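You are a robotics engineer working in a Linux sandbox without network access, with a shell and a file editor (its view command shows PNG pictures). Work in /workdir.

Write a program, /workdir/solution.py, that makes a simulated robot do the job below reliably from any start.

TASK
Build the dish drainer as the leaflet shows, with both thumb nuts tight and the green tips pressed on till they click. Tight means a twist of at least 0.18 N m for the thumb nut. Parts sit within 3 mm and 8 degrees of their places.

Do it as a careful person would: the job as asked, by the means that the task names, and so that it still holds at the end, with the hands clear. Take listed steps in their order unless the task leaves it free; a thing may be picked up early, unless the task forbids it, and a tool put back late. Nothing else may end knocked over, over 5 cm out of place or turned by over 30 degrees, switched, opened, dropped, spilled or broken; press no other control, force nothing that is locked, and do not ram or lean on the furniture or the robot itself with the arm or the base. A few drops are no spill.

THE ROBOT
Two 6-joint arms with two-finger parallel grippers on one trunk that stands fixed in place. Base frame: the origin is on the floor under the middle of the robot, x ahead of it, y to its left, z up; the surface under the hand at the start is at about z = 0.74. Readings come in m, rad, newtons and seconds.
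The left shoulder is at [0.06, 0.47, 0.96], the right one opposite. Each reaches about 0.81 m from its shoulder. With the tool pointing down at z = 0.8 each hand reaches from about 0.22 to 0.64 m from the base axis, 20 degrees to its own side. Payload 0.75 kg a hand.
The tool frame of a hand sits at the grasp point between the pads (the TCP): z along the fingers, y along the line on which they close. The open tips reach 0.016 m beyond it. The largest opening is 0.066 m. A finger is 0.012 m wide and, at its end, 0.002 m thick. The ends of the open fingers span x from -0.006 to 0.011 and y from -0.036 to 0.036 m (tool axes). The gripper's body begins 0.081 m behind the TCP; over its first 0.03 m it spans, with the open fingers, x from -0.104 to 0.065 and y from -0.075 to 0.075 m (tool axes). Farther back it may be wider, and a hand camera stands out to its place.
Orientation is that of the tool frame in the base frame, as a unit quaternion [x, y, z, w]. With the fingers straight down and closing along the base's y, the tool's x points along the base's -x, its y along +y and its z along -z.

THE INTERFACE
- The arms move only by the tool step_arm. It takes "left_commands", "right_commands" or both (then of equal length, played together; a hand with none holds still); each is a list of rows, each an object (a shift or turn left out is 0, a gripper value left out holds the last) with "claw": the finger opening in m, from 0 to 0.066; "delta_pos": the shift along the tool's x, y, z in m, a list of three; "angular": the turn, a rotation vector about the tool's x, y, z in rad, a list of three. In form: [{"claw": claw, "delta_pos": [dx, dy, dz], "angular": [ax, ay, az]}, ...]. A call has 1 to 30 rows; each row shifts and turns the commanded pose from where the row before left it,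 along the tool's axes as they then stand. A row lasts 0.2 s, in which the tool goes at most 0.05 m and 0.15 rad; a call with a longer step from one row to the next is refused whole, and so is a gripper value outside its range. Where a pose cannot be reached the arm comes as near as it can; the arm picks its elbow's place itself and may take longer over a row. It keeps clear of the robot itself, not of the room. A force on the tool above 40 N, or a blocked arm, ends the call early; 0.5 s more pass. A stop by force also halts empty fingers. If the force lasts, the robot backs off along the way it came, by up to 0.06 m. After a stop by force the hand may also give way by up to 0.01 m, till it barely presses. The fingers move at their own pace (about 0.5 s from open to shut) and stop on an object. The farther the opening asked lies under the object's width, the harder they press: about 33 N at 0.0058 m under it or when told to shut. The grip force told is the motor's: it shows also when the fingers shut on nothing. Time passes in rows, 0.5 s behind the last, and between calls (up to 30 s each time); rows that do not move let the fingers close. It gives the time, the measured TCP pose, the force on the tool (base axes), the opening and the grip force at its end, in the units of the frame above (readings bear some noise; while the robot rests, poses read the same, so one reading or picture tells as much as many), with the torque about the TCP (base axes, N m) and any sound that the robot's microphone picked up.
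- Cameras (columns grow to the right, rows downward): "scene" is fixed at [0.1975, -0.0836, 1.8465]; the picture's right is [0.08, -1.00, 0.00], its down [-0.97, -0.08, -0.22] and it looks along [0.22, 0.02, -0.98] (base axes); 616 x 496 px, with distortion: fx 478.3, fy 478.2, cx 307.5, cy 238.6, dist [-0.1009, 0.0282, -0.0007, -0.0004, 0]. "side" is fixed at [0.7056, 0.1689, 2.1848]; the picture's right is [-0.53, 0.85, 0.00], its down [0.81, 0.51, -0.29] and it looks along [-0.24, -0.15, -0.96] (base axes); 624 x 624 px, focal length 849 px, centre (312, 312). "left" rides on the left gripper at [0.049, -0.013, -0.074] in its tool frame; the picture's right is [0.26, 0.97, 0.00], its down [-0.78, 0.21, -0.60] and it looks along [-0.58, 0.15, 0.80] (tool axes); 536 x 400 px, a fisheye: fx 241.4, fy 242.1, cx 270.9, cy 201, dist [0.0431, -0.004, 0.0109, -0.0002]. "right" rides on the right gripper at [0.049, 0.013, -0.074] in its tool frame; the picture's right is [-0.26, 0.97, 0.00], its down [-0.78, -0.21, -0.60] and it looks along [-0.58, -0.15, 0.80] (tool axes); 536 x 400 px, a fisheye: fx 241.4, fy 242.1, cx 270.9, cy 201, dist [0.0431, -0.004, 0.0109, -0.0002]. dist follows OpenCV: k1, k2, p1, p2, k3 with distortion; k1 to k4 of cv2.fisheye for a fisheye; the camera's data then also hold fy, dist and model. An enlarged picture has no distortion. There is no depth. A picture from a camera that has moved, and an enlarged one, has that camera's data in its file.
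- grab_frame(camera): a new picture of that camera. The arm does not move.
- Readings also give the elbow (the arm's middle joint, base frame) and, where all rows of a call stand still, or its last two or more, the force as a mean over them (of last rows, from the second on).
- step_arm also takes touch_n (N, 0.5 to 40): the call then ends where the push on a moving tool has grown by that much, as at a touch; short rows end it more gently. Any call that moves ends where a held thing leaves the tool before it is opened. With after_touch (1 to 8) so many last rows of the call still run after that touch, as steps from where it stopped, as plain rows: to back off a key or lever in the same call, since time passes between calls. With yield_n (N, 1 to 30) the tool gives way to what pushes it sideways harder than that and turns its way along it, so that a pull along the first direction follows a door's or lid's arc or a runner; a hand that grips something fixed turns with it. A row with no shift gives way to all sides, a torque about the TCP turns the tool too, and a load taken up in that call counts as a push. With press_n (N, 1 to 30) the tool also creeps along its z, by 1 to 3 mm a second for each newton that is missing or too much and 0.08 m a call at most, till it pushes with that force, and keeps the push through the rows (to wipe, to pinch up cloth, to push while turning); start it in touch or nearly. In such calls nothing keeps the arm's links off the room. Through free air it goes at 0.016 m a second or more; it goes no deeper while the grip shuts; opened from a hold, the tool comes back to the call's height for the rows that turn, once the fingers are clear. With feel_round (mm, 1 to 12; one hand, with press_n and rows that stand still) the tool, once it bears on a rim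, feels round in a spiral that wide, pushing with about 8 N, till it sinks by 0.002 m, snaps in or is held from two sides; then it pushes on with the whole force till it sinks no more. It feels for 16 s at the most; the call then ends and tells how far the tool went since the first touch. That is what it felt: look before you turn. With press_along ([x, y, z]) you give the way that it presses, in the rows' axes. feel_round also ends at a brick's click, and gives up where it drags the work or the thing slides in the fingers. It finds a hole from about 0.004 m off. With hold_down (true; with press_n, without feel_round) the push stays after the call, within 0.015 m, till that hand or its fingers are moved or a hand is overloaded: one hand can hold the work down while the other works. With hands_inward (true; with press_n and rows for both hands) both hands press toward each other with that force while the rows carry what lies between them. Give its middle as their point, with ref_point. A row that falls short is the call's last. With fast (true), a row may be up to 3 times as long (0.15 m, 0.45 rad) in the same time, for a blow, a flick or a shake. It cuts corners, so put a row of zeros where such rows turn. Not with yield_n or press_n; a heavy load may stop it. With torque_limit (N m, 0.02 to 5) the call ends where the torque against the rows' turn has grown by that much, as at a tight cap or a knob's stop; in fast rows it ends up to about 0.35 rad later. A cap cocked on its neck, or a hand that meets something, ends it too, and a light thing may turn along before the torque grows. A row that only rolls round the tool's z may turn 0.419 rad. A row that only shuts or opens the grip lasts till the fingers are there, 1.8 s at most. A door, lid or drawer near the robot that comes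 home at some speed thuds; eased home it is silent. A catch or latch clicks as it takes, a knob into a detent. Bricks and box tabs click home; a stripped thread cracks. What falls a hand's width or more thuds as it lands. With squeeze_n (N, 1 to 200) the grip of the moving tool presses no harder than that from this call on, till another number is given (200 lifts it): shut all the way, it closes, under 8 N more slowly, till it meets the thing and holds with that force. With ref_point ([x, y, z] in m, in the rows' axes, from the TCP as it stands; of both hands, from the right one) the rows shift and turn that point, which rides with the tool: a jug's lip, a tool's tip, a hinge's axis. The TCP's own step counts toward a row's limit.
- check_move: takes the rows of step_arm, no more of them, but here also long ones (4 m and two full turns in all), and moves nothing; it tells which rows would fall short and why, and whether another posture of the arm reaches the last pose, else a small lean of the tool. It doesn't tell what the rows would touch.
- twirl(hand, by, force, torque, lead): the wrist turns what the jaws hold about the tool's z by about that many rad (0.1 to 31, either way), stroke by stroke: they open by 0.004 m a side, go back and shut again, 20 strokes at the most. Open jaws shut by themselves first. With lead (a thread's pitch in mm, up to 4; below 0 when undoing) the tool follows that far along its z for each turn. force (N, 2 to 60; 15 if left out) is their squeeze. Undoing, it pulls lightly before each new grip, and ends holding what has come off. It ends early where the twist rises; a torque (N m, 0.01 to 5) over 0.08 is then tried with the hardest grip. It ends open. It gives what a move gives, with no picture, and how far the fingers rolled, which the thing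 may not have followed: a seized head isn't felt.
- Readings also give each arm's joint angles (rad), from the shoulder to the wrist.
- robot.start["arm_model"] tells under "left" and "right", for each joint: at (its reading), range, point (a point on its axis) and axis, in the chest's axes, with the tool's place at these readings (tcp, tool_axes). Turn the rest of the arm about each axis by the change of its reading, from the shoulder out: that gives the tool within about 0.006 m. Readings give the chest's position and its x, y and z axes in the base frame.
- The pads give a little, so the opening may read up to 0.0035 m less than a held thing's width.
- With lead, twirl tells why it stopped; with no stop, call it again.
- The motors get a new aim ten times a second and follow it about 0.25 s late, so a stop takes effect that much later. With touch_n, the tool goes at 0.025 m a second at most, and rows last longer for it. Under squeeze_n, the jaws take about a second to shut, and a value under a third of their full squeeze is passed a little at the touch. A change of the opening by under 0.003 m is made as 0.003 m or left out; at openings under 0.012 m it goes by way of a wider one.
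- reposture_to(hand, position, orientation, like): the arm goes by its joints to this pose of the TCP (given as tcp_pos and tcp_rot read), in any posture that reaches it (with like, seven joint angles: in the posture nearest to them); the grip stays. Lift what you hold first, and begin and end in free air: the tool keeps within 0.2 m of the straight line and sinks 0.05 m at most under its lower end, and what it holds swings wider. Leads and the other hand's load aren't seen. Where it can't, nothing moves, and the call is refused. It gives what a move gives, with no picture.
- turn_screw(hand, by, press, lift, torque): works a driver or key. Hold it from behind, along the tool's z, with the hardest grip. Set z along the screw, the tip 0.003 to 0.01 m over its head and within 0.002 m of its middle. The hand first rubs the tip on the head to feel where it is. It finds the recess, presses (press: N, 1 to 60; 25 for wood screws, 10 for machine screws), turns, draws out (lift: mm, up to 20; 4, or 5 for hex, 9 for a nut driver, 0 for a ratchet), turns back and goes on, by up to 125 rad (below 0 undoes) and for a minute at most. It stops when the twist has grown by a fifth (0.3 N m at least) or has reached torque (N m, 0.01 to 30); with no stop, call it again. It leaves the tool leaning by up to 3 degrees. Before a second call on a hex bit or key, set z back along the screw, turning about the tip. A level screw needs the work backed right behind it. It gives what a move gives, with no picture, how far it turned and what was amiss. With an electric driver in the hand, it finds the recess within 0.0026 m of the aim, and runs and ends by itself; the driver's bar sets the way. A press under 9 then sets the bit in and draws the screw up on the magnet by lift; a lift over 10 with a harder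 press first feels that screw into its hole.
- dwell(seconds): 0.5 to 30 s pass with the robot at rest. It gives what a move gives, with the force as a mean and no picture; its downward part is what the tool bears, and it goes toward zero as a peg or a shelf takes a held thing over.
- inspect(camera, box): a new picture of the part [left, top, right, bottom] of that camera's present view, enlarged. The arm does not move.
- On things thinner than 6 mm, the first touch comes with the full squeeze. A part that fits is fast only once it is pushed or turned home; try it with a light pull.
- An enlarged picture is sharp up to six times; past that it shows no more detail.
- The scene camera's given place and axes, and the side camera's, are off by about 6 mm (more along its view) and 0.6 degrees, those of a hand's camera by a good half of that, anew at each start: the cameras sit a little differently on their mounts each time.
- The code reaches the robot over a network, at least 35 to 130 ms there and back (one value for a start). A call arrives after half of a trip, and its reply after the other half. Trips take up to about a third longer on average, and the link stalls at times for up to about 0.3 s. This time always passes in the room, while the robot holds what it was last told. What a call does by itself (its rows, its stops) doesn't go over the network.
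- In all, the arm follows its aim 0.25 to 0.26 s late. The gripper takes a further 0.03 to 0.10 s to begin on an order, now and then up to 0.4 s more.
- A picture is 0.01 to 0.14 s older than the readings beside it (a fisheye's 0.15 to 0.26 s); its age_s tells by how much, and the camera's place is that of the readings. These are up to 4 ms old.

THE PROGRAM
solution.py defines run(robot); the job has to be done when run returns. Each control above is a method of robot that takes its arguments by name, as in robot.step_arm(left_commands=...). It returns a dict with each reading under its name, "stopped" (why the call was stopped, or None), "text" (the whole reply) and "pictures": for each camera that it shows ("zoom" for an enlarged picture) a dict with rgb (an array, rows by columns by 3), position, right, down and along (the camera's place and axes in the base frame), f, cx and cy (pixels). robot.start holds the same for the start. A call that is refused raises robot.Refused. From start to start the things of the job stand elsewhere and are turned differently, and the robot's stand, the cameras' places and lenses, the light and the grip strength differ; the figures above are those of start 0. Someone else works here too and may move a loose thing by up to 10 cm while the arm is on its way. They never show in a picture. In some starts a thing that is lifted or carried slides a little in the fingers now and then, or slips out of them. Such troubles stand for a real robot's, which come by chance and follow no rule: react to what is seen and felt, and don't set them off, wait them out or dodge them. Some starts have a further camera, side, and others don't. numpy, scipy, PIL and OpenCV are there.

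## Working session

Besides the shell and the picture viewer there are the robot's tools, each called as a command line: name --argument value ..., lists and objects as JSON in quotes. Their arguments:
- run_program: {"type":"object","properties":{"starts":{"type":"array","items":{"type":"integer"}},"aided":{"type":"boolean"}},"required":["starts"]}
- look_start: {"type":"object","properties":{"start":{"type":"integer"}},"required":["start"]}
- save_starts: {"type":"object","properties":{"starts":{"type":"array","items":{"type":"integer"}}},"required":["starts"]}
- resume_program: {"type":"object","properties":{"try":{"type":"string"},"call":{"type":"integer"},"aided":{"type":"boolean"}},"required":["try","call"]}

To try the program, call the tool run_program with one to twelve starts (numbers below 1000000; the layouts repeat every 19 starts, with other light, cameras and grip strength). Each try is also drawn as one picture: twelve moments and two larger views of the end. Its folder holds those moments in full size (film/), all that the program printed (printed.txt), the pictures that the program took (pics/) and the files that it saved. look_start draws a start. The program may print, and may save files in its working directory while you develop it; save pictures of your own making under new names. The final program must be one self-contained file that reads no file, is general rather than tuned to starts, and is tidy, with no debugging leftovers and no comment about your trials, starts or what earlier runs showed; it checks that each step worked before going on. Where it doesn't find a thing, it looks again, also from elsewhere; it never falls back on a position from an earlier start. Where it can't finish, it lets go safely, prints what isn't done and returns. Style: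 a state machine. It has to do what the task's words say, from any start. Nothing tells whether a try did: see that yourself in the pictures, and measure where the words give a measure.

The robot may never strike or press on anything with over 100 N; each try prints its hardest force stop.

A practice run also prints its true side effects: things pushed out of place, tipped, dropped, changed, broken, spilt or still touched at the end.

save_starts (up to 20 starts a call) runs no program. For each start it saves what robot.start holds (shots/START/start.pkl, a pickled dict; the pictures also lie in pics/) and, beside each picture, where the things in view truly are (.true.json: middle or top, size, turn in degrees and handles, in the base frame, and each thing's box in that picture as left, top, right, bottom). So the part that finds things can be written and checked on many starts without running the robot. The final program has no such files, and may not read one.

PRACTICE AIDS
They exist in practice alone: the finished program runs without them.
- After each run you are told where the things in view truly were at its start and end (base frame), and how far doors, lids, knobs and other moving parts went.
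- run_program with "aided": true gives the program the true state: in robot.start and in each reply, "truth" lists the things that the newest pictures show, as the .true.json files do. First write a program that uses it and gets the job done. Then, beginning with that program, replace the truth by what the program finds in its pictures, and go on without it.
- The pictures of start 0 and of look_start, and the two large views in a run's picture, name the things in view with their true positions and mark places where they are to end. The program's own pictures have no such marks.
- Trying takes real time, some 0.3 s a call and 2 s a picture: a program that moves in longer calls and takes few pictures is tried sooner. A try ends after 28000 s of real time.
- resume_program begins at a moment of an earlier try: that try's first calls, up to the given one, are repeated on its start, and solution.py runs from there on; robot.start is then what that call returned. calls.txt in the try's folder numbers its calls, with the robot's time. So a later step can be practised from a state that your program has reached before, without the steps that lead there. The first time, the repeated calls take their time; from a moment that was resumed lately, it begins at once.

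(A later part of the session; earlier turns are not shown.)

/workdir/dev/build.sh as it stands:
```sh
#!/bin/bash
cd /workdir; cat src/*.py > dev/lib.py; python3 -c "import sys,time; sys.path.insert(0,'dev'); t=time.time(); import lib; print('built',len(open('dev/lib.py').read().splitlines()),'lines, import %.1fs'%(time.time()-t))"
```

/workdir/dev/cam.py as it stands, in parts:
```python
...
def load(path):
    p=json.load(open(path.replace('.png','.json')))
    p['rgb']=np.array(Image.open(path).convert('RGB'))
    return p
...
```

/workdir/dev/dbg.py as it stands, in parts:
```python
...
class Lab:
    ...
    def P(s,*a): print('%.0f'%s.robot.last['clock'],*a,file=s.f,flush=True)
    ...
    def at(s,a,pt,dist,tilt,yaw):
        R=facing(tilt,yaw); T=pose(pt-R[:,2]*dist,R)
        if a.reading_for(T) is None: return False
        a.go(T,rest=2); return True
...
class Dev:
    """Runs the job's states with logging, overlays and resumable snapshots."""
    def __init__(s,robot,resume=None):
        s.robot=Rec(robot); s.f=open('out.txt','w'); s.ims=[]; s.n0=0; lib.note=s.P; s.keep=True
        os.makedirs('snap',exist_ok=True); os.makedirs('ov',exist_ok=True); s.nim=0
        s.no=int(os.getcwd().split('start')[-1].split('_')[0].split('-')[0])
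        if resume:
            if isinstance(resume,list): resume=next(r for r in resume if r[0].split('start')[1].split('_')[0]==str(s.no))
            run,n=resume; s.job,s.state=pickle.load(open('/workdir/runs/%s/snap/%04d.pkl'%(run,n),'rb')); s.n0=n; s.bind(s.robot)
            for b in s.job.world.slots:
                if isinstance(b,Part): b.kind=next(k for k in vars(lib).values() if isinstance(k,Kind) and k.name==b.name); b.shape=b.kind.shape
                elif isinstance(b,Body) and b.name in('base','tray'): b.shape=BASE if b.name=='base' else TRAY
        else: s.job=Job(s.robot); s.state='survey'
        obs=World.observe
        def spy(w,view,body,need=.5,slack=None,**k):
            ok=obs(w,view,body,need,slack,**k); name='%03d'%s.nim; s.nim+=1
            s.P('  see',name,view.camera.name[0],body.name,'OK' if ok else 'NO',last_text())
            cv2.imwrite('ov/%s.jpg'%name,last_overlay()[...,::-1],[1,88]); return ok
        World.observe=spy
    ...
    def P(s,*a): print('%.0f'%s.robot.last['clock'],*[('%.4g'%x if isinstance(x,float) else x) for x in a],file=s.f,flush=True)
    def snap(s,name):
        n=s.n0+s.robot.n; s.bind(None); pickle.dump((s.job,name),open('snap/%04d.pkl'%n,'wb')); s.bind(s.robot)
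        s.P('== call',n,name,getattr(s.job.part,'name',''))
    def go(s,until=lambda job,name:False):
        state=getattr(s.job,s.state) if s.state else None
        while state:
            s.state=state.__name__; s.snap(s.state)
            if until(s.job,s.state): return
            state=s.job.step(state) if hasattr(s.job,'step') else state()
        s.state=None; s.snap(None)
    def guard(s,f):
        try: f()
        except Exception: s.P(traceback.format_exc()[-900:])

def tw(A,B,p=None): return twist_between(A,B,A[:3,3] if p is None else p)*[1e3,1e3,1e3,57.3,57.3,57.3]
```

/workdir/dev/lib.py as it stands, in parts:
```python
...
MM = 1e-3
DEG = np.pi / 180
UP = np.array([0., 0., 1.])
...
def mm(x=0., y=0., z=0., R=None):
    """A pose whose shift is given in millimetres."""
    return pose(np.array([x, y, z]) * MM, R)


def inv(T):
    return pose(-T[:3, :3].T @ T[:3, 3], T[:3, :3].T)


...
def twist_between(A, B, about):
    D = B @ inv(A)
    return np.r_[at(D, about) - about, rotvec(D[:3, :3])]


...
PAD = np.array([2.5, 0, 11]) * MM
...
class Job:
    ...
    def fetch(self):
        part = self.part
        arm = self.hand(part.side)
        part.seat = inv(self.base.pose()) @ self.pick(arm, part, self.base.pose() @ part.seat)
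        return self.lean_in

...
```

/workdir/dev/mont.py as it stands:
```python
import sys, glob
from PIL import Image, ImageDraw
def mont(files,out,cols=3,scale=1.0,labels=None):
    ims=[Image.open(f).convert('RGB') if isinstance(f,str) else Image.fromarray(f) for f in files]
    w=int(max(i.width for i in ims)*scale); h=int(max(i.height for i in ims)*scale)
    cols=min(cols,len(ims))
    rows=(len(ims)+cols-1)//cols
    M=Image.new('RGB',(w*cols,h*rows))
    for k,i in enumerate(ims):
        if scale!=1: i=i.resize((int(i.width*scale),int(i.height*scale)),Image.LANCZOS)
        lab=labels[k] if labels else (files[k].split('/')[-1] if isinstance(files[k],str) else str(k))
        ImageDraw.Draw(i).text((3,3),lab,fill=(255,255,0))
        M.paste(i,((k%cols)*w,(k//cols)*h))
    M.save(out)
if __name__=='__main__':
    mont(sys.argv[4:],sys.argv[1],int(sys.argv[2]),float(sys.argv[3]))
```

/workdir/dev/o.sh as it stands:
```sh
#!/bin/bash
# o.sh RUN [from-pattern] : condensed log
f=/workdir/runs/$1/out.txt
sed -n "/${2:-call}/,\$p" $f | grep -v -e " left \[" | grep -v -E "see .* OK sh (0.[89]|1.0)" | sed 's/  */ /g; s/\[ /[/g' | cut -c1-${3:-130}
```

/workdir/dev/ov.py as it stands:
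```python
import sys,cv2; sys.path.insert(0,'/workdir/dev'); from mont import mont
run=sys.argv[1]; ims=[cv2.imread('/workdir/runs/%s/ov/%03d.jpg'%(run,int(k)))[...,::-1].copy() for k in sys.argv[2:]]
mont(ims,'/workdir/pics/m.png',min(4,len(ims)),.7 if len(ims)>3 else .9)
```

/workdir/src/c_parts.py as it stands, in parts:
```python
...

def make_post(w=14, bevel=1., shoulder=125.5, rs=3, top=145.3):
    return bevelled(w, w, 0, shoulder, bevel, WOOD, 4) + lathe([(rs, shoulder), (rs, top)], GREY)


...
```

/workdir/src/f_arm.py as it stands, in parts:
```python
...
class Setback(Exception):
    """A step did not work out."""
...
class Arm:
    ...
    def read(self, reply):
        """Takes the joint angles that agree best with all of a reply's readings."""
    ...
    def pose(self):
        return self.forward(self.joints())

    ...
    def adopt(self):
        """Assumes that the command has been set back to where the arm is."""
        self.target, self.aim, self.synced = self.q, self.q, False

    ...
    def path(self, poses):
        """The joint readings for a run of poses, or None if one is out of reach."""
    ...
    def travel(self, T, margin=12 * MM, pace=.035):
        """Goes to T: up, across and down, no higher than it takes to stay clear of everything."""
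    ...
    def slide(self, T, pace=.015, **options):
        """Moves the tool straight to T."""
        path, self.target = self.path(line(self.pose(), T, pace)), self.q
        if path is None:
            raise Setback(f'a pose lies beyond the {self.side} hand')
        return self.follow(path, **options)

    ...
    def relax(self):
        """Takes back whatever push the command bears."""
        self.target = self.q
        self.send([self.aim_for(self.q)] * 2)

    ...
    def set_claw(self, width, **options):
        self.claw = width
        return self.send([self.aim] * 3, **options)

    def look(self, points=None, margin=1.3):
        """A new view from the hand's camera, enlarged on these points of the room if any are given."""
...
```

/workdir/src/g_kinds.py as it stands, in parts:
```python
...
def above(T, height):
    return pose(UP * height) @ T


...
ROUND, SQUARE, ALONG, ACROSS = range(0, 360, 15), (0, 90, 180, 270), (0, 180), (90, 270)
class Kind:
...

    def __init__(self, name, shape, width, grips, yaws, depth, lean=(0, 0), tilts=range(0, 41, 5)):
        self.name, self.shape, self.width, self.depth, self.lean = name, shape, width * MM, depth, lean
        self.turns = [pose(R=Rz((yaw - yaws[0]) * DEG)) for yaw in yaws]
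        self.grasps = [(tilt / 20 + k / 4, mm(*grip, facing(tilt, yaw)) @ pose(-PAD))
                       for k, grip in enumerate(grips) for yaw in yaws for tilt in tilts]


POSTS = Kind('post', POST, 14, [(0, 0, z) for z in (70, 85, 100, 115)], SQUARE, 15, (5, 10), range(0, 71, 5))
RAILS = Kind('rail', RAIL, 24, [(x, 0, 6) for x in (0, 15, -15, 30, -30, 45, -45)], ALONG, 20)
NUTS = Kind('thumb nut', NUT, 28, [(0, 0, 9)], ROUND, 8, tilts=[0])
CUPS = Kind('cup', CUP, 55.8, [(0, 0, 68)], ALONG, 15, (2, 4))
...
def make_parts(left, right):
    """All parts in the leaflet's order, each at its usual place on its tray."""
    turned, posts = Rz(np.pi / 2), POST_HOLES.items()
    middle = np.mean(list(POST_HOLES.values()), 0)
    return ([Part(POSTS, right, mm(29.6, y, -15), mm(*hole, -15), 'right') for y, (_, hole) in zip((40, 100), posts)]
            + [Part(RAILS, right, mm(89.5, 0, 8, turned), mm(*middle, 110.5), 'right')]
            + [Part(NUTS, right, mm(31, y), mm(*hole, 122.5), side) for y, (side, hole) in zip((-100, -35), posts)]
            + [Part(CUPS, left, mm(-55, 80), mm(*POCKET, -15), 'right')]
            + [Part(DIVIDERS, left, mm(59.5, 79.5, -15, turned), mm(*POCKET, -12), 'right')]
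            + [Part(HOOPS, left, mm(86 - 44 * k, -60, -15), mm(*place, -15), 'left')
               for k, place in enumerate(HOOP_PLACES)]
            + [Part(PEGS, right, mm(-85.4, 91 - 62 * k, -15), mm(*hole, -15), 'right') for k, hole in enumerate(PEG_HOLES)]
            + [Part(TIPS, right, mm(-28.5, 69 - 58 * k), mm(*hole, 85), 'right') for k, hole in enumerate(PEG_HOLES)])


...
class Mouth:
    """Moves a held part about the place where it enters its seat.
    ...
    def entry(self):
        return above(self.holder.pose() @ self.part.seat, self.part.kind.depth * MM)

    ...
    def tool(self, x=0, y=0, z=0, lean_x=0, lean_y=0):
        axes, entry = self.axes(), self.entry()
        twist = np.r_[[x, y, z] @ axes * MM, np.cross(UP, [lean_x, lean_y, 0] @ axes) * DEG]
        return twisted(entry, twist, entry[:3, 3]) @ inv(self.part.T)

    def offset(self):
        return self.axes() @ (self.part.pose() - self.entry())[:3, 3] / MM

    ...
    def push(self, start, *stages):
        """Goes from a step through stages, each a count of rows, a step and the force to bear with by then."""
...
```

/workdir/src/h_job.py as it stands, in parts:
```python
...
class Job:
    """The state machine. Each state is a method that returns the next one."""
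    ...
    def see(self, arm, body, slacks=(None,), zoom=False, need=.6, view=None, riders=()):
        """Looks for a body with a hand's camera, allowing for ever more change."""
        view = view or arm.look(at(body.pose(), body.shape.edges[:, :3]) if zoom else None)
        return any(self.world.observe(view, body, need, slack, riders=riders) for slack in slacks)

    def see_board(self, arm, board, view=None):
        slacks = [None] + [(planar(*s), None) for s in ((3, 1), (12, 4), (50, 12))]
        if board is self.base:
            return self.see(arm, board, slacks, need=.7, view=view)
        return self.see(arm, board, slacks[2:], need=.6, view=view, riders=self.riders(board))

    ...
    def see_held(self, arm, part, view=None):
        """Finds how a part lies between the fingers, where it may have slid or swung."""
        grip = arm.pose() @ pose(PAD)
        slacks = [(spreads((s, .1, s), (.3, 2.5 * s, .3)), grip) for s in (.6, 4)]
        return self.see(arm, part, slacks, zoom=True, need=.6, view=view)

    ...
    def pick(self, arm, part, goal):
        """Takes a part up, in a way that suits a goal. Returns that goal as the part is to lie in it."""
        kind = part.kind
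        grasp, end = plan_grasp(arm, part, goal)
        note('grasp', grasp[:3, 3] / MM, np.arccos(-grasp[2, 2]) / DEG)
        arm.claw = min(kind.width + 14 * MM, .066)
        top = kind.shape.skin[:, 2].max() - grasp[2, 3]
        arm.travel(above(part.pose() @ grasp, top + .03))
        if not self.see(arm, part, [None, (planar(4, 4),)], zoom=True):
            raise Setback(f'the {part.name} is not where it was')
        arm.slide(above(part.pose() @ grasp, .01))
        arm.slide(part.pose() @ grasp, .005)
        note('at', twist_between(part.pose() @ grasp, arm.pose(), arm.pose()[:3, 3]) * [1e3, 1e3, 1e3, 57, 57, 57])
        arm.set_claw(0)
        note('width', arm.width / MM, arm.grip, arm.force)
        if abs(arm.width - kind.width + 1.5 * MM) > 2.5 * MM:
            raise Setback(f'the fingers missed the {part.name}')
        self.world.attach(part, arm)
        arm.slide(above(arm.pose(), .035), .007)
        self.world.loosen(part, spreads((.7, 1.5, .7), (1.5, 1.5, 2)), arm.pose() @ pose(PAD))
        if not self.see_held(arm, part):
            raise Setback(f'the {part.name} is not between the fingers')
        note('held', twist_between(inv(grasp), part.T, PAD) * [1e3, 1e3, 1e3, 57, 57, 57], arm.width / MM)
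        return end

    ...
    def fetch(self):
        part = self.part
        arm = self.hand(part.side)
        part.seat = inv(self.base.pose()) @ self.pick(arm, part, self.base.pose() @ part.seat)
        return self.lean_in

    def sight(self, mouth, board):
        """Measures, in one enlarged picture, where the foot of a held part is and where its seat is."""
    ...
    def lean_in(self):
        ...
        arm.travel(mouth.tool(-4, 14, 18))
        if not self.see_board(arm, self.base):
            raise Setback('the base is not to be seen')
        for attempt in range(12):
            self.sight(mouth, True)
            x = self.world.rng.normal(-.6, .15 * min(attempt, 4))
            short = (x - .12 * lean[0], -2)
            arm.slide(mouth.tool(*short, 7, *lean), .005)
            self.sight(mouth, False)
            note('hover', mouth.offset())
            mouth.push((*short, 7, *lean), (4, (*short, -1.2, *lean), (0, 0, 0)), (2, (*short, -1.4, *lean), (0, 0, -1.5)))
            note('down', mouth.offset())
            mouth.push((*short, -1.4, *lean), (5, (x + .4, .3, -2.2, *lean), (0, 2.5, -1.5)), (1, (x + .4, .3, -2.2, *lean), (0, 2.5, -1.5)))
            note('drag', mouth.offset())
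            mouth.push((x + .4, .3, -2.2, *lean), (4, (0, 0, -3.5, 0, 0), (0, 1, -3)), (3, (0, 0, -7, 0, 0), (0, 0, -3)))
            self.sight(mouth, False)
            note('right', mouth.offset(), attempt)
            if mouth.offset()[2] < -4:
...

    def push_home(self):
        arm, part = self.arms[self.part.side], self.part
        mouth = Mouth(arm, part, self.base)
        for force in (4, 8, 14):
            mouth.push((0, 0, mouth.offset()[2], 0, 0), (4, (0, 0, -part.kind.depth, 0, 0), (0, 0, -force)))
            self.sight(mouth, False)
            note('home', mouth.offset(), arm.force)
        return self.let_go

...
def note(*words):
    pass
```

run_program --starts '[0,3]'

```text
start 0: the program ran to its end; ended at 169 s after 102 calls; force stops 0; side effects: none; picture: runs/021_start0/film.png
truly, at the start (base frame, m): dish drainer base middle [0.457, 0.007, 0.752], turned -87.0 degrees; plate hoop middle [0.418, 0.415, 0.793], turned -90.0 degrees; plate hoop middle [0.418, 0.371, 0.793], turned -90.0 degrees; plate hoop middle [0.418, 0.327, 0.793], turned -90.0 degrees; plate hoop middle [0.418, 0.283, 0.793], turned -90.0 degrees; plate hoop middle [0.418, 0.239, 0.793], turned -90.0 degrees; bottle peg middle [0.354, -0.245, 0.801], turned -88.0 degrees; bottle peg middle [0.416, -0.243, 0.801], turned -88.0 degrees; bottle peg middle [0.478, -0.24, 0.801], turned -88.0 degrees; bottle peg middle [0.54, -0.238, 0.801], turned -88.0 degrees; rail post middle [0.553, -0.352, 0.818], turned -88.0 degrees; rail post middle [0.493, -0.355, 0.818], turned -88.0 degrees; cloth rail middle [0.456, -0.416, 0.774], turned 2.0 degrees; cutlery cup middle [0.558, 0.38, 0.8], turned -90.0 degrees; cup divider middle [0.555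, 0.265, 0.795], turned 0.0 degrees; peg tip middle [0.346, -0.303, 0.771], turned -88.0 degrees
truly, at the end (base frame, m): dish drainer base middle [0.37, -0.008, 0.752], turned -101.0 degrees; plate hoop middle [0.418, 0.415, 0.793], turned -90.0 degrees; plate hoop middle [0.418, 0.371, 0.793], turned -90.0 degrees; plate hoop middle [0.418, 0.327, 0.793], turned -90.0 degrees; plate hoop middle [0.418, 0.283, 0.793], turned -90.0 degrees; plate hoop middle [0.418, 0.239, 0.793], turned -90.0 degrees; bottle peg middle [0.354, -0.245, 0.801], turned -88.0 degrees; bottle peg middle [0.416, -0.243, 0.801], turned -88.0 degrees; bottle peg middle [0.478, -0.24, 0.801], turned -88.0 degrees; bottle peg middle [0.54, -0.238, 0.801], turned -88.0 degrees; rail post middle [0.446, -0.06, 0.82], turned -12.0 degrees; rail post middle [0.483, 0.122, 0.82], turned -102.0 degrees; cloth rail middle [0.456, -0.416, 0.774], turned 2.0 degrees; cutlery cup middle [0.558, 0.38, 0.8], turned -90.0 degrees; cup divider middle [0.555, 0.265, 0.795], turned 0.0 degrees; peg tip middle [0.346, -0.303, 0.771], turned -88.0 degrees

start 3: the program ran to its end; ended at 178 s after 118 calls; force stops 0; side effects: none; picture: runs/021_start3/film.png
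truly, at the start (base frame, m): dish drainer base middle [0.466, 0.003, 0.752], turned -91.0 degrees; plate hoop middle [0.368, 0.415, 0.793], turned -90.0 degrees; plate hoop middle [0.368, 0.371, 0.793], turned -90.0 degrees; plate hoop middle [0.368, 0.327, 0.793], turned -90.0 degrees; plate hoop middle [0.368, 0.283, 0.793], turned -90.0 degrees; plate hoop middle [0.368, 0.239, 0.793], turned -90.0 degrees; bottle peg middle [0.315, -0.236, 0.801], turned -94.0 degrees; bottle peg middle [0.377, -0.24, 0.801], turned -94.0 degrees; bottle peg middle [0.438, -0.244, 0.801], turned -94.0 degrees; bottle peg middle [0.5, -0.247, 0.801], turned -94.0 degrees; rail post middle [0.502, -0.363, 0.818], turned -94.0 degrees; rail post middle [0.442, -0.359, 0.818], turned -94.0 degrees; cloth rail middle [0.399, -0.416, 0.774], turned -4.0 degrees; cutlery cup middle [0.508, 0.38, 0.8], turned -90.0 degrees; cup divider middle [0.505, 0.265, 0.795], turned 0.0 degrees; peg tip middle [0.301, -0.292, 0.771], turned -94.0 degrees
truly, at the end (base frame, m): dish drainer base middle [0.361, -0.015, 0.752], turned -97.0 degrees; plate hoop middle [0.368, 0.415, 0.793], turned -90.0 degrees; plate hoop middle [0.368, 0.371, 0.793], turned -90.0 degrees; plate hoop middle [0.368, 0.327, 0.793], turned -90.0 degrees; plate hoop middle [0.368, 0.283, 0.793], turned -90.0 degrees; plate hoop middle [0.368, 0.239, 0.793], turned -90.0 degrees; bottle peg middle [0.315, -0.236, 0.801], turned -94.0 degrees; bottle peg middle [0.377, -0.24, 0.801], turned -94.0 degrees; bottle peg middle [0.438, -0.244, 0.801], turned -94.0 degrees; bottle peg middle [0.5, -0.247, 0.801], turned -94.0 degrees; rail post middle [0.44, -0.061, 0.82], turned -8.0 degrees; rail post middle [0.465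, 0.123, 0.82], turned -97.0 degrees; cloth rail middle [0.399, -0.416, 0.774], turned -4.0 degrees; cutlery cup middle [0.508, 0.38, 0.8], turned -90.0 degrees; cup divider middle [0.505, 0.265, 0.795], turned 0.0 degrees; peg tip middle [0.301, -0.292, 0.771], turned -94.0 degrees
```

```bash
cd /workdir; dev/o.sh 021_start0 choose; dev/o.sh 021_start3 choose
```

```text
77 == call 45 choose 
77 == call 45 fetch post
77 grasp [6.82 -0. 78.99] 50
88 at [-1.15 -0.69 0.01 -0.02 0.28 0.14]
90 width 13 32.9 [-1.7 0.1 -0.3]
92 see 019 r post OK sh 0.73 n 68 d [1.5 -1.4 2.5] [0.9 1.8 -0.6]
92 held [-1.02 0.36 3.1 -1. 0.54 -1.53] 13
92 == call 54 lean_in post
104 hover [-1.25 -1.89 7.27]
107 down [0.59 -2.65 -0.78]
110 drag [-0.83 0.37 -1.92]
112 right [1.03 0.36 -9.7 ] 0
112 == call 64 push_home post
114 home [1.54 0.35 -16.59] [-0.1 1.4 2.9]
116 home [1.76 0.36 -16.02] [1.4 2. -0.3]
119 home [1.55 0.19 -18.95] [0.6 0.4 7. ]
119 == call 70 let_go post
125 see 028 r base NO none
125 see 029 r base NO none
125 see 030 r base NO none
125 see 031 r base NO none
125 seated [-0.1 0.1 -3.73 -0.14 0.22 -0.79]
125 == call 75 choose post
125 == call 75 fetch post
125 grasp [0. 2.5 81. ] 0
135 at [-1.06 -0.71 0.04 -0.03 0.15 -0.14]
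136 width 13 32.9 [3.8 0.5 -0.5]
139 see 034 r post OK sh 0.75 n 78 d [0.1 0.2 2. ] [0.9 1.3 -0.9]
139 held [-1.56 0.15 1.71 -0.63 0.73 -1.59] 13
139 == call 82 lean_in post
148 hover [-1.2 -2.15 8.2 ]
151 down [-0.79 -0.61 -2.87]
153 drag [-0.06 -0.47 -3.99]
156 right [-0.64 0.47 -10.51] 0
156 == call 91 push_home post
158 home [0.23 -0.37 -17.93] [2.8 2.8 6.9]
160 home [-0.52 0.04 -17.78] [-1.8 -2. -0.5]
162 home [-0.32 0.01 -17.91] [8.4 7.7 -0.1]
162 == call 97 let_go post
169 seated [-0.33 -0.39 -3.74 -0.12 0.18 -0.51]
169 == call 102 choose post
169 == call 102 fetch rail
91 == call 63 choose 
91 == call 63 fetch post
91 grasp [6.01 -0. 79.55] 45
100 at [0.59 0.15 -0.21 0.11 -0.06 -0.1 ]
102 width 13.1 20.8 [-1.4 0.1 0.2]
104 see 016 r post OK sh 0.76 n 77 d [0.1 -0.9 3. ] [1. 2.2 -0.5]
104 held [-1.14 0.52 2.29 -1.66 0.66 -1.8 ] 13.1
104 == call 70 lean_in post
115 hover [-1.96 -3.71 7.74]
118 down [0.47 -2.81 -1.04]
120 drag [-0.53 0.74 -1.59]
123 right [1.37 -0.03 -10.75] 0
123 == call 80 push_home post
125 home [1.85 0.38 -18.21] [-8.1 -7. 1.7]
127 home [1.35 0.47 -18.35] [-1. 0.1 -0.9]
129 home [1.09 0.14 -18.35] [-6.6 -6.4 2.5]
129 == call 86 let_go post
135 see 025 r base OK sh 0.75 n 12 d [-0.2 1. 1.1] [-0.2 -0.1 -0. ]
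135 seated [0.02 -0.3 -3.62 -0.1 0.49 0.16]
135 == call 91 choose post
135 == call 91 fetch post
135 grasp [0. 2.5 81. ] 0
145 at [-0.76 -0.5 0.39 -0.09 0.11 -0.07]
146 width 12.9 21.1 [1.6 0.4 0.4]
149 held [-1.79 0.34 1.93 -0.11 0.84 -1.42] 12.9
149 == call 98 lean_in post
158 see 032 r post OK sh 0.72 n 33 d [-0.1 0.1 -0.8] [-0.1 -0.2 0.4]
158 hover [-1.55 -1.44 7.64]
161 down [-0.95 -1.33 -2.13]
163 drag [-0.3 0.15 -1.61]
166 see 033 r post OK sh 0.78 n 23 d [0.2 0.2 0.2] [0.1 -0.6 -0.3]
166 right [-0.94 0.05 -9.71] 0
166 == call 107 push_home post
168 see 034 r post OK sh 0.73 n 19 d [0.4 0.8 0.7] [0.9 -0.4 -0.2]
168 home [-1.23 0.17 -17.53] [1.5 1.7 2.1]
170 see 035 r post OK sh 0.71 n 19 d [-0.1 0.1 0.1] [0.4 0.1 0.2]
170 home [-1.29 0.32 -17.94] [5.8 7.1 -2.1]
172 see 036 r post OK sh 0.79 n 18 d [-0. 0.2 0.1] [0.2 -0. 0.1]
172 home [-1.5 0.36 -18.08] [6.2 5.3 0.4]
172 == call 113 let_go post
178 seated [-0.19 -0.77 -3.49 -0.15 0.03 -0.05]
178 == call 118 choose post
178 == call 118 fetch rail
```

```bash
cd /workdir; python3 - <<'E'
import json
for t in json.load(open('shots/0/pics/000_side.true.json')) if isinstance(json.load(open('shots/0/pics/000_side.true.json')),list) else json.load(open('shots/0/pics/000_side.true.json')).get('things'):
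    print(t.get('name'),t.get('size'),end='; ')
p='src/g_kinds.py'; s=open(p).read()
s=s.replace("SQUARE, 15, (5, 10)","SQUARE, 18, (5, 10)").replace("mm(*hole, -15), 'right') for y, (_, hole)","mm(*hole, -18), 'right') for y, (_, hole)").replace("110.5","107.5").replace("122.5","119.5")
s=s.replace("for x in (0, 15, -15, 30, -30, 45, -45)], ALONG, 20)","for x in (30, -30, 45, -45)], ALONG, 20)")
open(p,'w').write(s)
p='src/h_job.py'; s=open(p).read()
s=s.replace("        return self.lean_in\n","        return self.lean_in if any(part.kind.lean) else self.lay_rail\n")
s=s.replace('''    def push_home(self):''','''    def lay_rail(self):
        """Lowers the rail over both studs."""
        arm, rail = self.arms['right'], self.part
        mouth = Mouth(arm, rail, self.base)
        arm.travel(mouth.tool(0, 22, 15))
        view = arm.look()
        self.see_board(arm, self.base, view)
        for post in self.parts[:2]:
            self.see(arm, post, view=view)
        for attempt in range(12):
            arm.slide(mouth.tool(0, 0, 7), .005)
            view = arm.look()
            self.see_board(arm, self.base, view)
            self.see_held(arm, rail, view)
            note('hover', mouth.offset(), twist_between(mouth.entry(), rail.pose(), UP)[3:] / DEG)
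            x, y = self.world.rng.normal(size=2) * .15 * min(attempt, 5)
            mouth.push((x, y, 7, 0, 0), (6, (x, y, -5, 0, 0), (0, 0, 0)))
            self.see_held(arm, rail)
            note('down', mouth.offset(), twist_between(mouth.entry(), rail.pose(), UP)[3:] / DEG)
            ends = at(inv(mouth.entry()) @ rail.pose(), [(-.0925, 0, 0), (.0925, 0, 0)])
            if ends[:, 2].max() < -2 * MM:
                return self.push_home
            arm.slide(above(arm.pose(), .012), .004)
        raise Setback('the rail did not go over the studs')

    def push_home(self):''')
s=s.replace("            self.sight(mouth, False)\n            note('home'","            self.see_held(arm, part)\n            note('home'")
open(p,'w').write(s)
E
dev/build.sh
python3 - <<'E'
p='/workdir/dev/dbg.py'; s=open(p).read()
s=s.replace("        else: s.job=Job(s.robot)","            for a,b in zip(s.job.parts,make_parts(*s.job.trays.values())):\n                a.seat[2,3]=b.seat[2,3]\n                if a.fitted: a.T[2,3]=b.seat[2,3]\n        else: s.job=Job(s.robot)")
open(p,'w').write(s)
E
cat > solution.py <<'E'
import sys; sys.path.insert(0,'/workdir/dev')
from dbg import *
def run(robot):
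    d=Dev(robot,[('021_start0',102),('021_start3',118)]); d.guard(lambda:d.go(lambda j,n:j.part and j.part.name=='thumb nut'))
E
```

```text
dish drainer base [0.34, 0.22, 0.025]; plate hoop [0.012, 0.1, 0.096]; plate hoop [0.012, 0.1, 0.096]; plate hoop [0.012, 0.1, 0.096]; plate hoop [0.012, 0.1, 0.096]; plate hoop [0.012, 0.1, 0.096]; bottle peg [0.014, 0.014, 0.112]; bottle peg [0.014, 0.014, 0.112]; bottle peg [0.014, 0.014, 0.112]; bottle peg [0.014, 0.014, 0.112]; rail post [0.014, 0.014, 0.146]; rail post [0.014, 0.014, 0.146]; cloth rail [0.215, 0.024, 0.012]; cutlery cup [0.076, 0.056, 0.08]; cup divider [0.012, 0.049, 0.1]; peg tip [0.021, 0.021, 0.023]; built 1274 lines, import 0.5s
```

resume_program --try "021_start0" --call 102

```text
start 0: the program ran to its end; ended at 203 s after 24 calls; force stops 0; side effects: none; picture: runs/022_start0/film.png
truly, at the start (base frame, m): dish drainer base middle [0.457, 0.007, 0.752], turned -87.0 degrees; plate hoop middle [0.418, 0.415, 0.793], turned -90.0 degrees; plate hoop middle [0.418, 0.371, 0.793], turned -90.0 degrees; plate hoop middle [0.418, 0.327, 0.793], turned -90.0 degrees; plate hoop middle [0.418, 0.283, 0.793], turned -90.0 degrees; plate hoop middle [0.418, 0.239, 0.793], turned -90.0 degrees; bottle peg middle [0.354, -0.245, 0.801], turned -88.0 degrees; bottle peg middle [0.416, -0.243, 0.801], turned -88.0 degrees; bottle peg middle [0.478, -0.24, 0.801], turned -88.0 degrees; bottle peg middle [0.54, -0.238, 0.801], turned -88.0 degrees; rail post middle [0.553, -0.352, 0.818], turned -88.0 degrees; rail post middle [0.493, -0.355, 0.818], turned -88.0 degrees; cloth rail middle [0.456, -0.416, 0.774], turned 2.0 degrees; cutlery cup middle [0.558, 0.38, 0.8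], turned -90.0 degrees; cup divider middle [0.555, 0.265, 0.795], turned 0.0 degrees; peg tip middle [0.346, -0.303, 0.771], turned -88.0 degrees
truly, at the end (base frame, m): dish drainer base middle [0.37, -0.008, 0.752], turned -101.0 degrees; plate hoop middle [0.418, 0.415, 0.793], turned -90.0 degrees; plate hoop middle [0.418, 0.371, 0.793], turned -90.0 degrees; plate hoop middle [0.418, 0.327, 0.793], turned -90.0 degrees; plate hoop middle [0.418, 0.283, 0.793], turned -90.0 degrees; plate hoop middle [0.418, 0.239, 0.793], turned -90.0 degrees; bottle peg middle [0.354, -0.245, 0.801], turned -88.0 degrees; bottle peg middle [0.416, -0.243, 0.801], turned -88.0 degrees; bottle peg middle [0.478, -0.24, 0.801], turned -88.0 degrees; bottle peg middle [0.54, -0.238, 0.801], turned -88.0 degrees; rail post middle [0.446, -0.059, 0.82], turned -12.0 degrees; rail post middle [0.483, 0.122, 0.82], turned -102.0 degrees; cloth rail middle [0.464, 0.03, 0.878], turned 79.0 degrees; cutlery cup middle [0.558, 0.38, 0.8], turned -90.0 degrees; cup divider middle [0.555, 0.265, 0.795], turned 0.0 degrees; peg tip middle [0.346, -0.303, 0.771], turned -88.0 degrees
```

```bash
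cd /workdir; dev/o.sh 022_start0
```

```text
169 == call 102 fetch rail
169 grasp [-30.43 0. 17.27] 15
178 at [-0.41 -0.03 -0.6 -0.1 0.14 -0.16]
179 width 23 33 [3.3 0.6 0.3]
181 held [-0.44 0.35 -0.37 0.77 -0.11 -0.24] 23
181 == call 109 lay_rail rail
186 see 004 r post NO none
189 hover [0.38 -1.05 7. ] [-0. -0.02 0.01]
192 down [0.31 -0.54 -3.07] [0.12 -0.06 0.2 ]
192 == call 115 push_home rail
194 home [-1.04 0.17 -20.23] [-2.3 -2.4 1.1]
196 home [0.44 -0.34 -21.58] [-5.8 -6.4 4.9]
198 home [-2.93 0.62 -20.76] [-4.8 -5.7 1.9]
198 == call 121 let_go rail
203 seated [0.8 -0.35 -1.67 0.46 0.33 -0.01]
203 == call 126 choose rail
203 == call 126 fetch thumb nut
```

```bash
cd /workdir; python3 - <<'E'
p='src/c_parts.py'; s=open(p).read()
s=s.replace("shoulder=125.5, rs=3, top=145.3","shoulder=125, rs=3, top=146")
open(p,'w').write(s)
p='src/g_kinds.py'; s=open(p).read()
s=s.replace("107.5","107").replace("119.5","119").replace("ALONG, 20)","ALONG, 21)")
s=s.replace("tilts=range(0, 41, 5)):","tilts=range(0, 41, 5), pad=PAD):").replace("@ pose(-PAD))\n                       for k","@ pose(-pad))\n                       for k")
s=s.replace("[(0, 0, 9)], ROUND, 8, tilts=[0])","[(0, 0, 11)], ROUND, 9, tilts=[0], pad=PAD * UP)")
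open(p,'w').write(s)
E
dev/build.sh
cat > solution.py <<'E'
import sys; sys.path.insert(0,'/workdir/dev')
from dbg import *
def run(robot):
    d=Dev(robot,[('022_start0',126)]); j=d.job; w=j.world
    def f():
        part=j.part=j.parts[4]; j.fetch(); arm=j.arms['right']; m=Mouth(arm,part,j.base)
        arm.travel(m.tool(0,22,15)); v=arm.look(); j.see_board(arm,j.base,v); j.see(arm,j.parts[2],view=v)
        j.see(arm,j.parts[1],zoom=True)
        arm.slide(m.tool(0,0,6),.005); j.see_held(arm,part); d.P('hover',m.offset()); d.snap(None)
        for k in range(8):
            x,y=[(0,0),(0,1.5),(0,-1.5),(0,3),(0,-3),(0,4.5),(0,-4.5),(0,0)][k]
            arm.slide(m.tool(x,y,6),.005)
            m.push((x,y,6,0,0),(6,(x,y,-5,0,0),(0,0,-1))); a=m.offset()
            j.see_held(arm,part); j.see(arm,j.parts[2]); d.P((x,y),'down',a,m.offset(),arm.force,tw(j.parts[2].seat,j.parts[2].T))
            if k<7: arm.relax(); arm.slide(above(arm.pose(),.008),.004)
        d.snap(None)
        for k in range(3):
            r=d.robot.twirl(hand='right',by=31,force=15,torque=.3,lead=1); arm.read(r); d.P(r['text'][:330]); d.P(m.offset())
    d.guard(f)
E
```

```text
built 1274 lines, import 0.4s
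```

resume_program --try "022_start0" --call 126

```text
start 0: the program ran to its end; ended at 453 s after 61 calls; force stops 0; side effects: dryer knob1 is still touched; dryer rail is still touched; picture: runs/023_start0/film.png
truly, at the start (base frame, m): dish drainer base middle [0.457, 0.007, 0.752], turned -87.0 degrees; plate hoop middle [0.418, 0.415, 0.793], turned -90.0 degrees; plate hoop middle [0.418, 0.371, 0.793], turned -90.0 degrees; plate hoop middle [0.418, 0.327, 0.793], turned -90.0 degrees; plate hoop middle [0.418, 0.283, 0.793], turned -90.0 degrees; plate hoop middle [0.418, 0.239, 0.793], turned -90.0 degrees; bottle peg middle [0.354, -0.245, 0.801], turned -88.0 degrees; bottle peg middle [0.416, -0.243, 0.801], turned -88.0 degrees; bottle peg middle [0.478, -0.24, 0.801], turned -88.0 degrees; bottle peg middle [0.54, -0.238, 0.801], turned -88.0 degrees; rail post middle [0.553, -0.352, 0.818], turned -88.0 degrees; rail post middle [0.493, -0.355, 0.818], turned -88.0 degrees; cloth rail middle [0.456, -0.416, 0.774], turned 2.0 degrees; cutlery cup middle [0.558, 0.38, 0.8], turned -90.0 degrees; cup divider middle [0.555, 0.265, 0.795], turned 0.0 degrees; peg tip middle [0.346, -0.303, 0.771], turned -88.0 degrees
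truly, at the end (base frame, m): dish drainer base middle [0.37, -0.008, 0.752], turned -101.0 degrees; plate hoop middle [0.418, 0.415, 0.793], turned -90.0 degrees; plate hoop middle [0.418, 0.371, 0.793], turned -90.0 degrees; plate hoop middle [0.418, 0.327, 0.793], turned -90.0 degrees; plate hoop middle [0.418, 0.283, 0.793], turned -90.0 degrees; plate hoop middle [0.418, 0.239, 0.793], turned -90.0 degrees; bottle peg middle [0.354, -0.245, 0.801], turned -88.0 degrees; bottle peg middle [0.416, -0.243, 0.801], turned -88.0 degrees; bottle peg middle [0.478, -0.24, 0.801], turned -88.0 degrees; bottle peg middle [0.54, -0.238, 0.801], turned -88.0 degrees; rail post middle [0.447, -0.063, 0.82], turned -11.0 degrees; rail post middle [0.479, 0.119, 0.82], turned -101.0 degrees; cloth rail middle [0.461, 0.026, 0.879], turned 81.0 degrees; cutlery cup middle [0.558, 0.38, 0.8], turned -90.0 degrees; cup divider middle [0.555, 0.265, 0.795], turned 0.0 degrees; peg tip middle [0.346, -0.303, 0.771], turned -88.0 degrees
```

```bash
cd /workdir; dev/o.sh 023_start0 call 330; python3 dev/ov.py 023_start0 0 1 4 5
```

```text
224 == call 138 None thumb nut
229 see 006 r thumb nut OK sh 0.64 n 31 d [0.2 -0.1 0. ] [1.9 -1. -0.5]
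229 (0, 0) down [1.18 1.64 -3.45] [0.67 1.09 -3.29] [4.4 7. 9. ] [1.14 0.09 -0.28 1.59 0.32 -0.12]
236 see 008 r thumb nut OK sh 0.64 n 31 d [-0.1 -0.1 -0.1] [1.5 -0.6 0.1]
236 (0, 1.5) down [0.12 1.57 -3.48] [-0.41 1.02 -3.23] [5. 5.3 7.4] [1.13 0.11 -0.29 1.78 0.29 -0.13]
243 see 010 r thumb nut OK sh 0.65 n 31 d [-0. -0. 0.1] [1.5 -0.5 -0. ]
243 (0, -1.5) down [-0.19 0.36 -3.28] [-0.44 0.5 -3.31] [-6.2 -4.9 3.4] [1.11 0.11 -0.3 1.78 0.27 -0.12]
251 see 012 r thumb nut OK sh 0.69 n 32 d [-0. -0.1 -0. ] [2.1 0.2 -1. ]
251 (0, 3) down [0.99 2.32 -3.34] [0.15 1.53 -3.41] [3.7 2.1 8.4] [1.12 0.09 -0.27 1.8 0.27 -0.14]
258 see 014 r thumb nut OK sh 0.71 n 32 d [0. -0.1 -0.1] [1.6 0.3 -0.9]
258 (0, -3) down [0.98 -0.32 -3.49] [0.62 0.14 -3.49] [1.6 1.9 6.4] [1.11 0.09 -0.27 1.8 0.25 -0.13]
265 see 016 r thumb nut OK sh 0.67 n 32 d [-0. -0. -0.] [0.7 -0.3 -0.2]
265 see 017 r rail OK sh 0.76 n 102 d [0.6 -0.6 0.1] [0.1 0. 0.2]
265 (0, 4.5) down [-1.03 2.84 -3.44] [-1.08 2.05 -3. ] [-0.8 -0.8 5.5] [1.12 0.09 -0.29 1.81 0.26 -0.14]
273 see 018 r thumb nut OK sh 0.65 n 31 d [-0. -0.1 -0.1] [1.2 -0.5 -0.2]
273 see 019 r rail OK sh 0.79 n 102 d [-0.9 0.4 -0.1] [-0.1 -0.1 -0.2]
273 (0, -4.5) down [2.09 -1.38 -3.48] [1.78 -0.46 -3.79] [-1.2 1.9 7.1] [1.11 0.1 -0.29 1.83 0.26 -0.13]
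280 see 020 r thumb nut OK sh 0.68 n 31 d [0. -0. -0.] [0.7 -0.5 -0.1]
280 (0, 0) down [0.37 0.16 -3.55] [0.26 0.12 -3.47] [0.4 0.1 5.7] [1.09 0.1 -0.3 1.87 0.24 -0.11]
280 == call 184 None thumb nut
339 clock: 339.0
left_tcp_pos: [0.3038, 0.4457, 1.0297]
left_tcp_rot: [-0.012, 1.0, -0.021, -0.011]
left_wrist_force: [-0.5, -1.2, -0.2]
left_mean force: [-0.16, -0.13, -0.12]
left_ft_torque: [0.0, 0.02, -0.02]
left_width: 0.0659
left_grip_force: 0.1
left_joint angles: [0.065, -0.358, 0.0, 2.039, 0.044, 1.482, 0.082]
left_elbow: [0.
339 [-6.93 -3.78 -3.13]
405 clock: 405.2
left_tcp_pos: [0.3038, 0.4457, 1.0297]
left_tcp_rot: [-0.012, 1.0, -0.021, -0.011]
left_wrist_force: [0.2, -0.1, -0.4]
left_mean force: [0.14, 0.03, -0.15]
left_ft_torque: [-0.01, -0.02, -0.01]
left_width: 0.0659
left_grip_force: 0.1
left_joint angles: [0.065, -0.358, 0.0, 2.039, 0.044, 1.482, 0.082]
left_elbow: [0.
405 [-9.3 -6.77 -4.58]
453 clock: 453.4
left_tcp_pos: [0.3038, 0.4457, 1.0297]
left_tcp_rot: [-0.012, 1.0, -0.021, -0.011]
left_wrist_force: [-0.9, 0.2, 0.3]
left_mean force: [-0.1, -0.22, -0.12]
left_ft_torque: [0.01, 0.04, 0.0]
left_width: 0.0659
left_grip_force: 0.0
left_joint angles: [0.065, -0.358, 0.0, 2.039, 0.044, 1.482, 0.082]
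left_elbow: [0.0109
453 [-5.35 -6.82 -16.03]
```

View /workdir/pics/m.png

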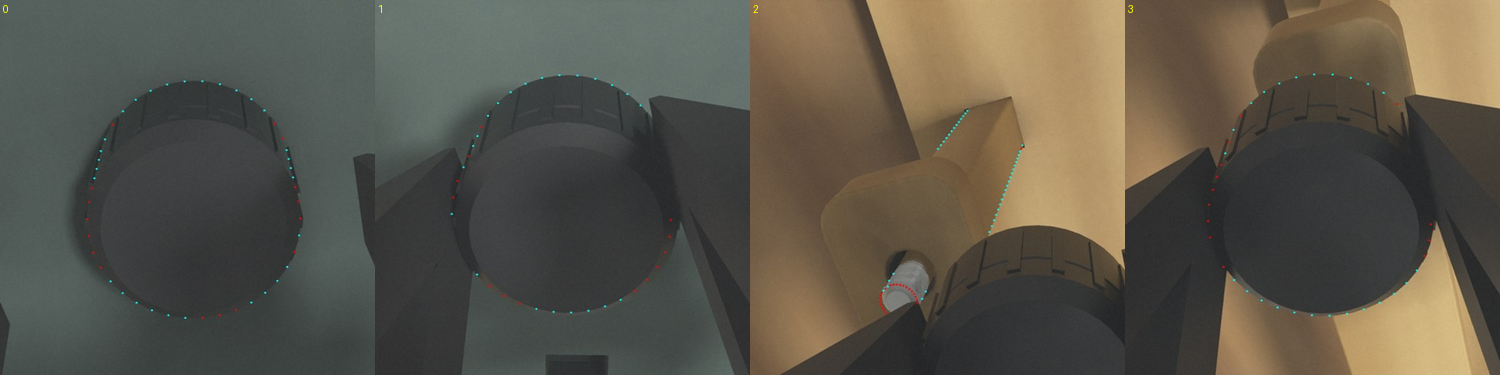

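```bash
cd /workdir; tail -5 runs/023_start0/calls.txt | cut -c1-600; ls runs/023_start0/film; cat runs/023_start0/printed.txt | head
```

```text
183 279.7 s inspect
184 279.9 s grab_frame
185 339.0 s twirl
186 405.2 s twirl
187 453.4 s twirl
00_169s.png
01_179s.png
02_189s.png
03_211s.png
04_224s.png
05_236s.png
06_251s.png
07_265s.png
08_280s.png
09_405s.png
10_453s.png
11_453s.png
```

View /workdir/runs/023_start0/film.png

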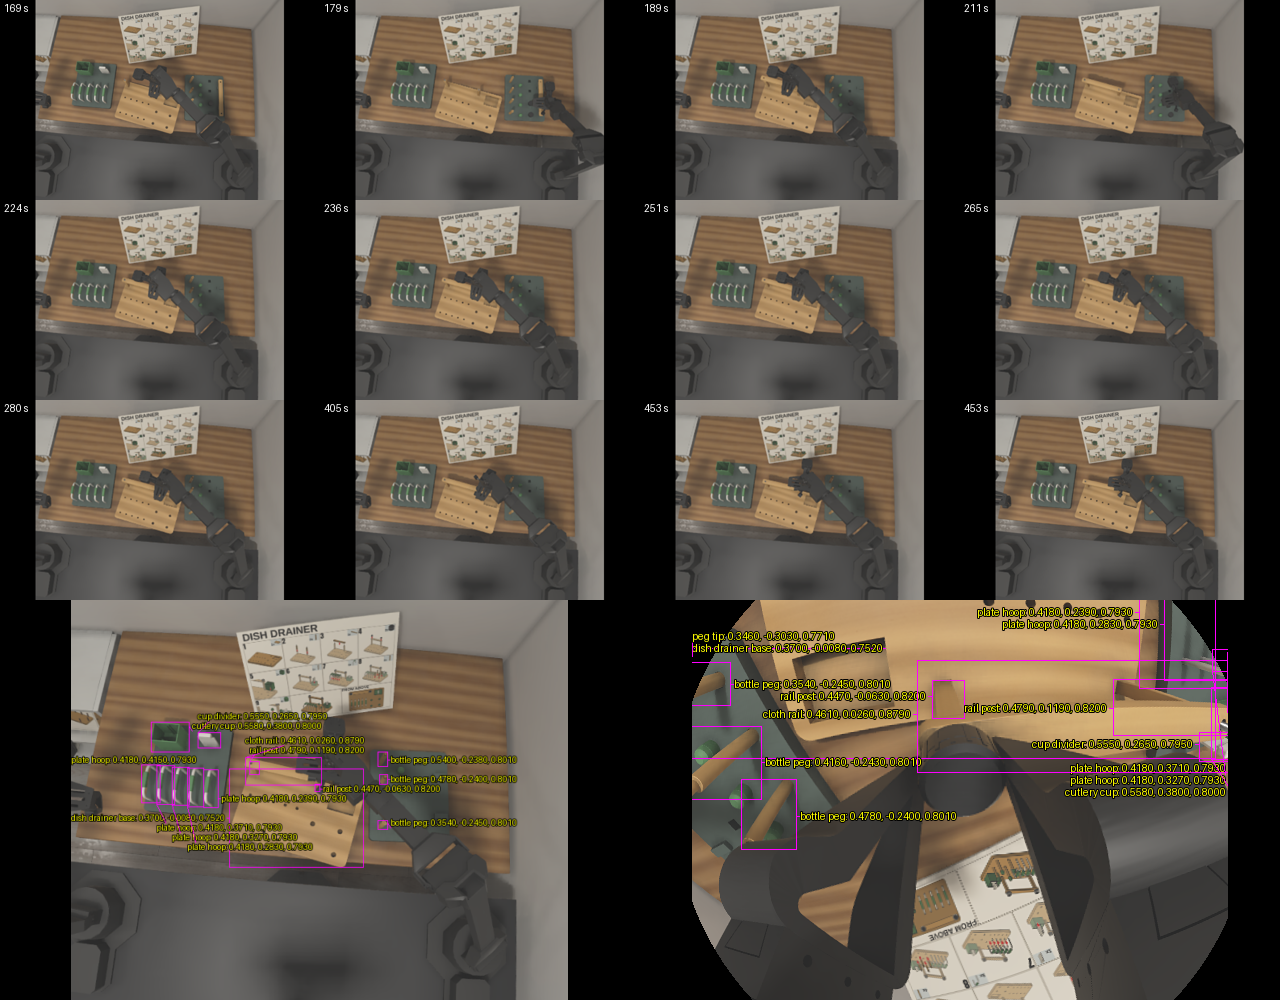

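```bash
cd /workdir; cat > solution.py <<'E'
import sys; sys.path.insert(0,'/workdir/dev')
from dbg import *
def run(robot):
    d=Dev(robot,[('023_start0',184)]); j=d.job; w=j.world
    part=j.part; arm=j.arms['right']; m=Mouth(arm,part,j.base)
    def roll(to,step,**o):
        n=int(abs(to-arm.aim[5])/step)+1; a=(to-arm.aim[5])/n
        r=d.robot.step_arm(right_commands=[{'claw':arm.claw,'angular':[0,0,a]}]*n,**o); arm.read(r)
        if r['stopped']: d.P('STOP',r['stopped']); arm.adopt()
        else: arm.aim=arm.aim.copy(); arm.aim[5]=to
        return r
    def tell(n,r): d.P(n,m.offset(),'q5 %.3f lag %.1f'%(arm.q[5],(arm.aim-arm.q)[5]*1e3),'w %.1f g %.0f'%(arm.width*1e3,arm.grip),r['right_ft_torque'],arm.force,[l for l in r['text'].splitlines() if not l.startswith(('left_','right_','clock','chest'))])
    def f():
        for k in range(9):
            r=roll(2.7,.4); tell('turn',r)
            j.see_held(arm,part); d.P('nut',m.offset())
            arm.set_claw(.042); r=roll(-2.7,.4); tell('back',r)
            r=arm.set_claw(0); tell('shut',r)
        d.snap(None)
    d.guard(f)
E
```

```text
(no output)
```

resume_program --try "023_start0" --call 184

```text
start 0: the program ran to its end; ended at 365 s after 45 calls; force stops 0; side effects: dryer knob1 is still touched; picture: runs/024_start0/film.png
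truly, at the start (base frame, m): dish drainer base middle [0.457, 0.007, 0.752], turned -87.0 degrees; plate hoop middle [0.418, 0.415, 0.793], turned -90.0 degrees; plate hoop middle [0.418, 0.371, 0.793], turned -90.0 degrees; plate hoop middle [0.418, 0.327, 0.793], turned -90.0 degrees; plate hoop middle [0.418, 0.283, 0.793], turned -90.0 degrees; plate hoop middle [0.418, 0.239, 0.793], turned -90.0 degrees; bottle peg middle [0.354, -0.245, 0.801], turned -88.0 degrees; bottle peg middle [0.416, -0.243, 0.801], turned -88.0 degrees; bottle peg middle [0.478, -0.24, 0.801], turned -88.0 degrees; bottle peg middle [0.54, -0.238, 0.801], turned -88.0 degrees; rail post middle [0.553, -0.352, 0.818], turned -88.0 degrees; rail post middle [0.493, -0.355, 0.818], turned -88.0 degrees; cloth rail middle [0.456, -0.416, 0.774], turned 2.0 degrees; cutlery cup middle [0.558, 0.38, 0.8], turned -90.0 degrees; cup divider middle [0.555, 0.265, 0.795], turned 0.0 degrees; peg tip middle [0.346, -0.303, 0.771], turned -88.0 degrees
truly, at the end (base frame, m): dish drainer base middle [0.375, -0.017, 0.752], turned -100.0 degrees; plate hoop middle [0.418, 0.415, 0.793], turned -90.0 degrees; plate hoop middle [0.418, 0.371, 0.793], turned -90.0 degrees; plate hoop middle [0.418, 0.327, 0.793], turned -90.0 degrees; plate hoop middle [0.418, 0.283, 0.793], turned -90.0 degrees; plate hoop middle [0.418, 0.239, 0.793], turned -90.0 degrees; bottle peg middle [0.354, -0.245, 0.801], turned -88.0 degrees; bottle peg middle [0.416, -0.243, 0.801], turned -88.0 degrees; bottle peg middle [0.478, -0.24, 0.801], turned -88.0 degrees; bottle peg middle [0.54, -0.238, 0.801], turned -88.0 degrees; rail post middle [0.453, -0.069, 0.82], turned -12.0 degrees; rail post middle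 [0.486, 0.113, 0.82], turned -100.0 degrees; cloth rail middle [0.47, 0.02, 0.878], turned 79.0 degrees; cutlery cup middle [0.558, 0.38, 0.8], turned -90.0 degrees; cup divider middle [0.555, 0.265, 0.795], turned 0.0 degrees; peg tip middle [0.346, -0.303, 0.771], turned -88.0 degrees
```

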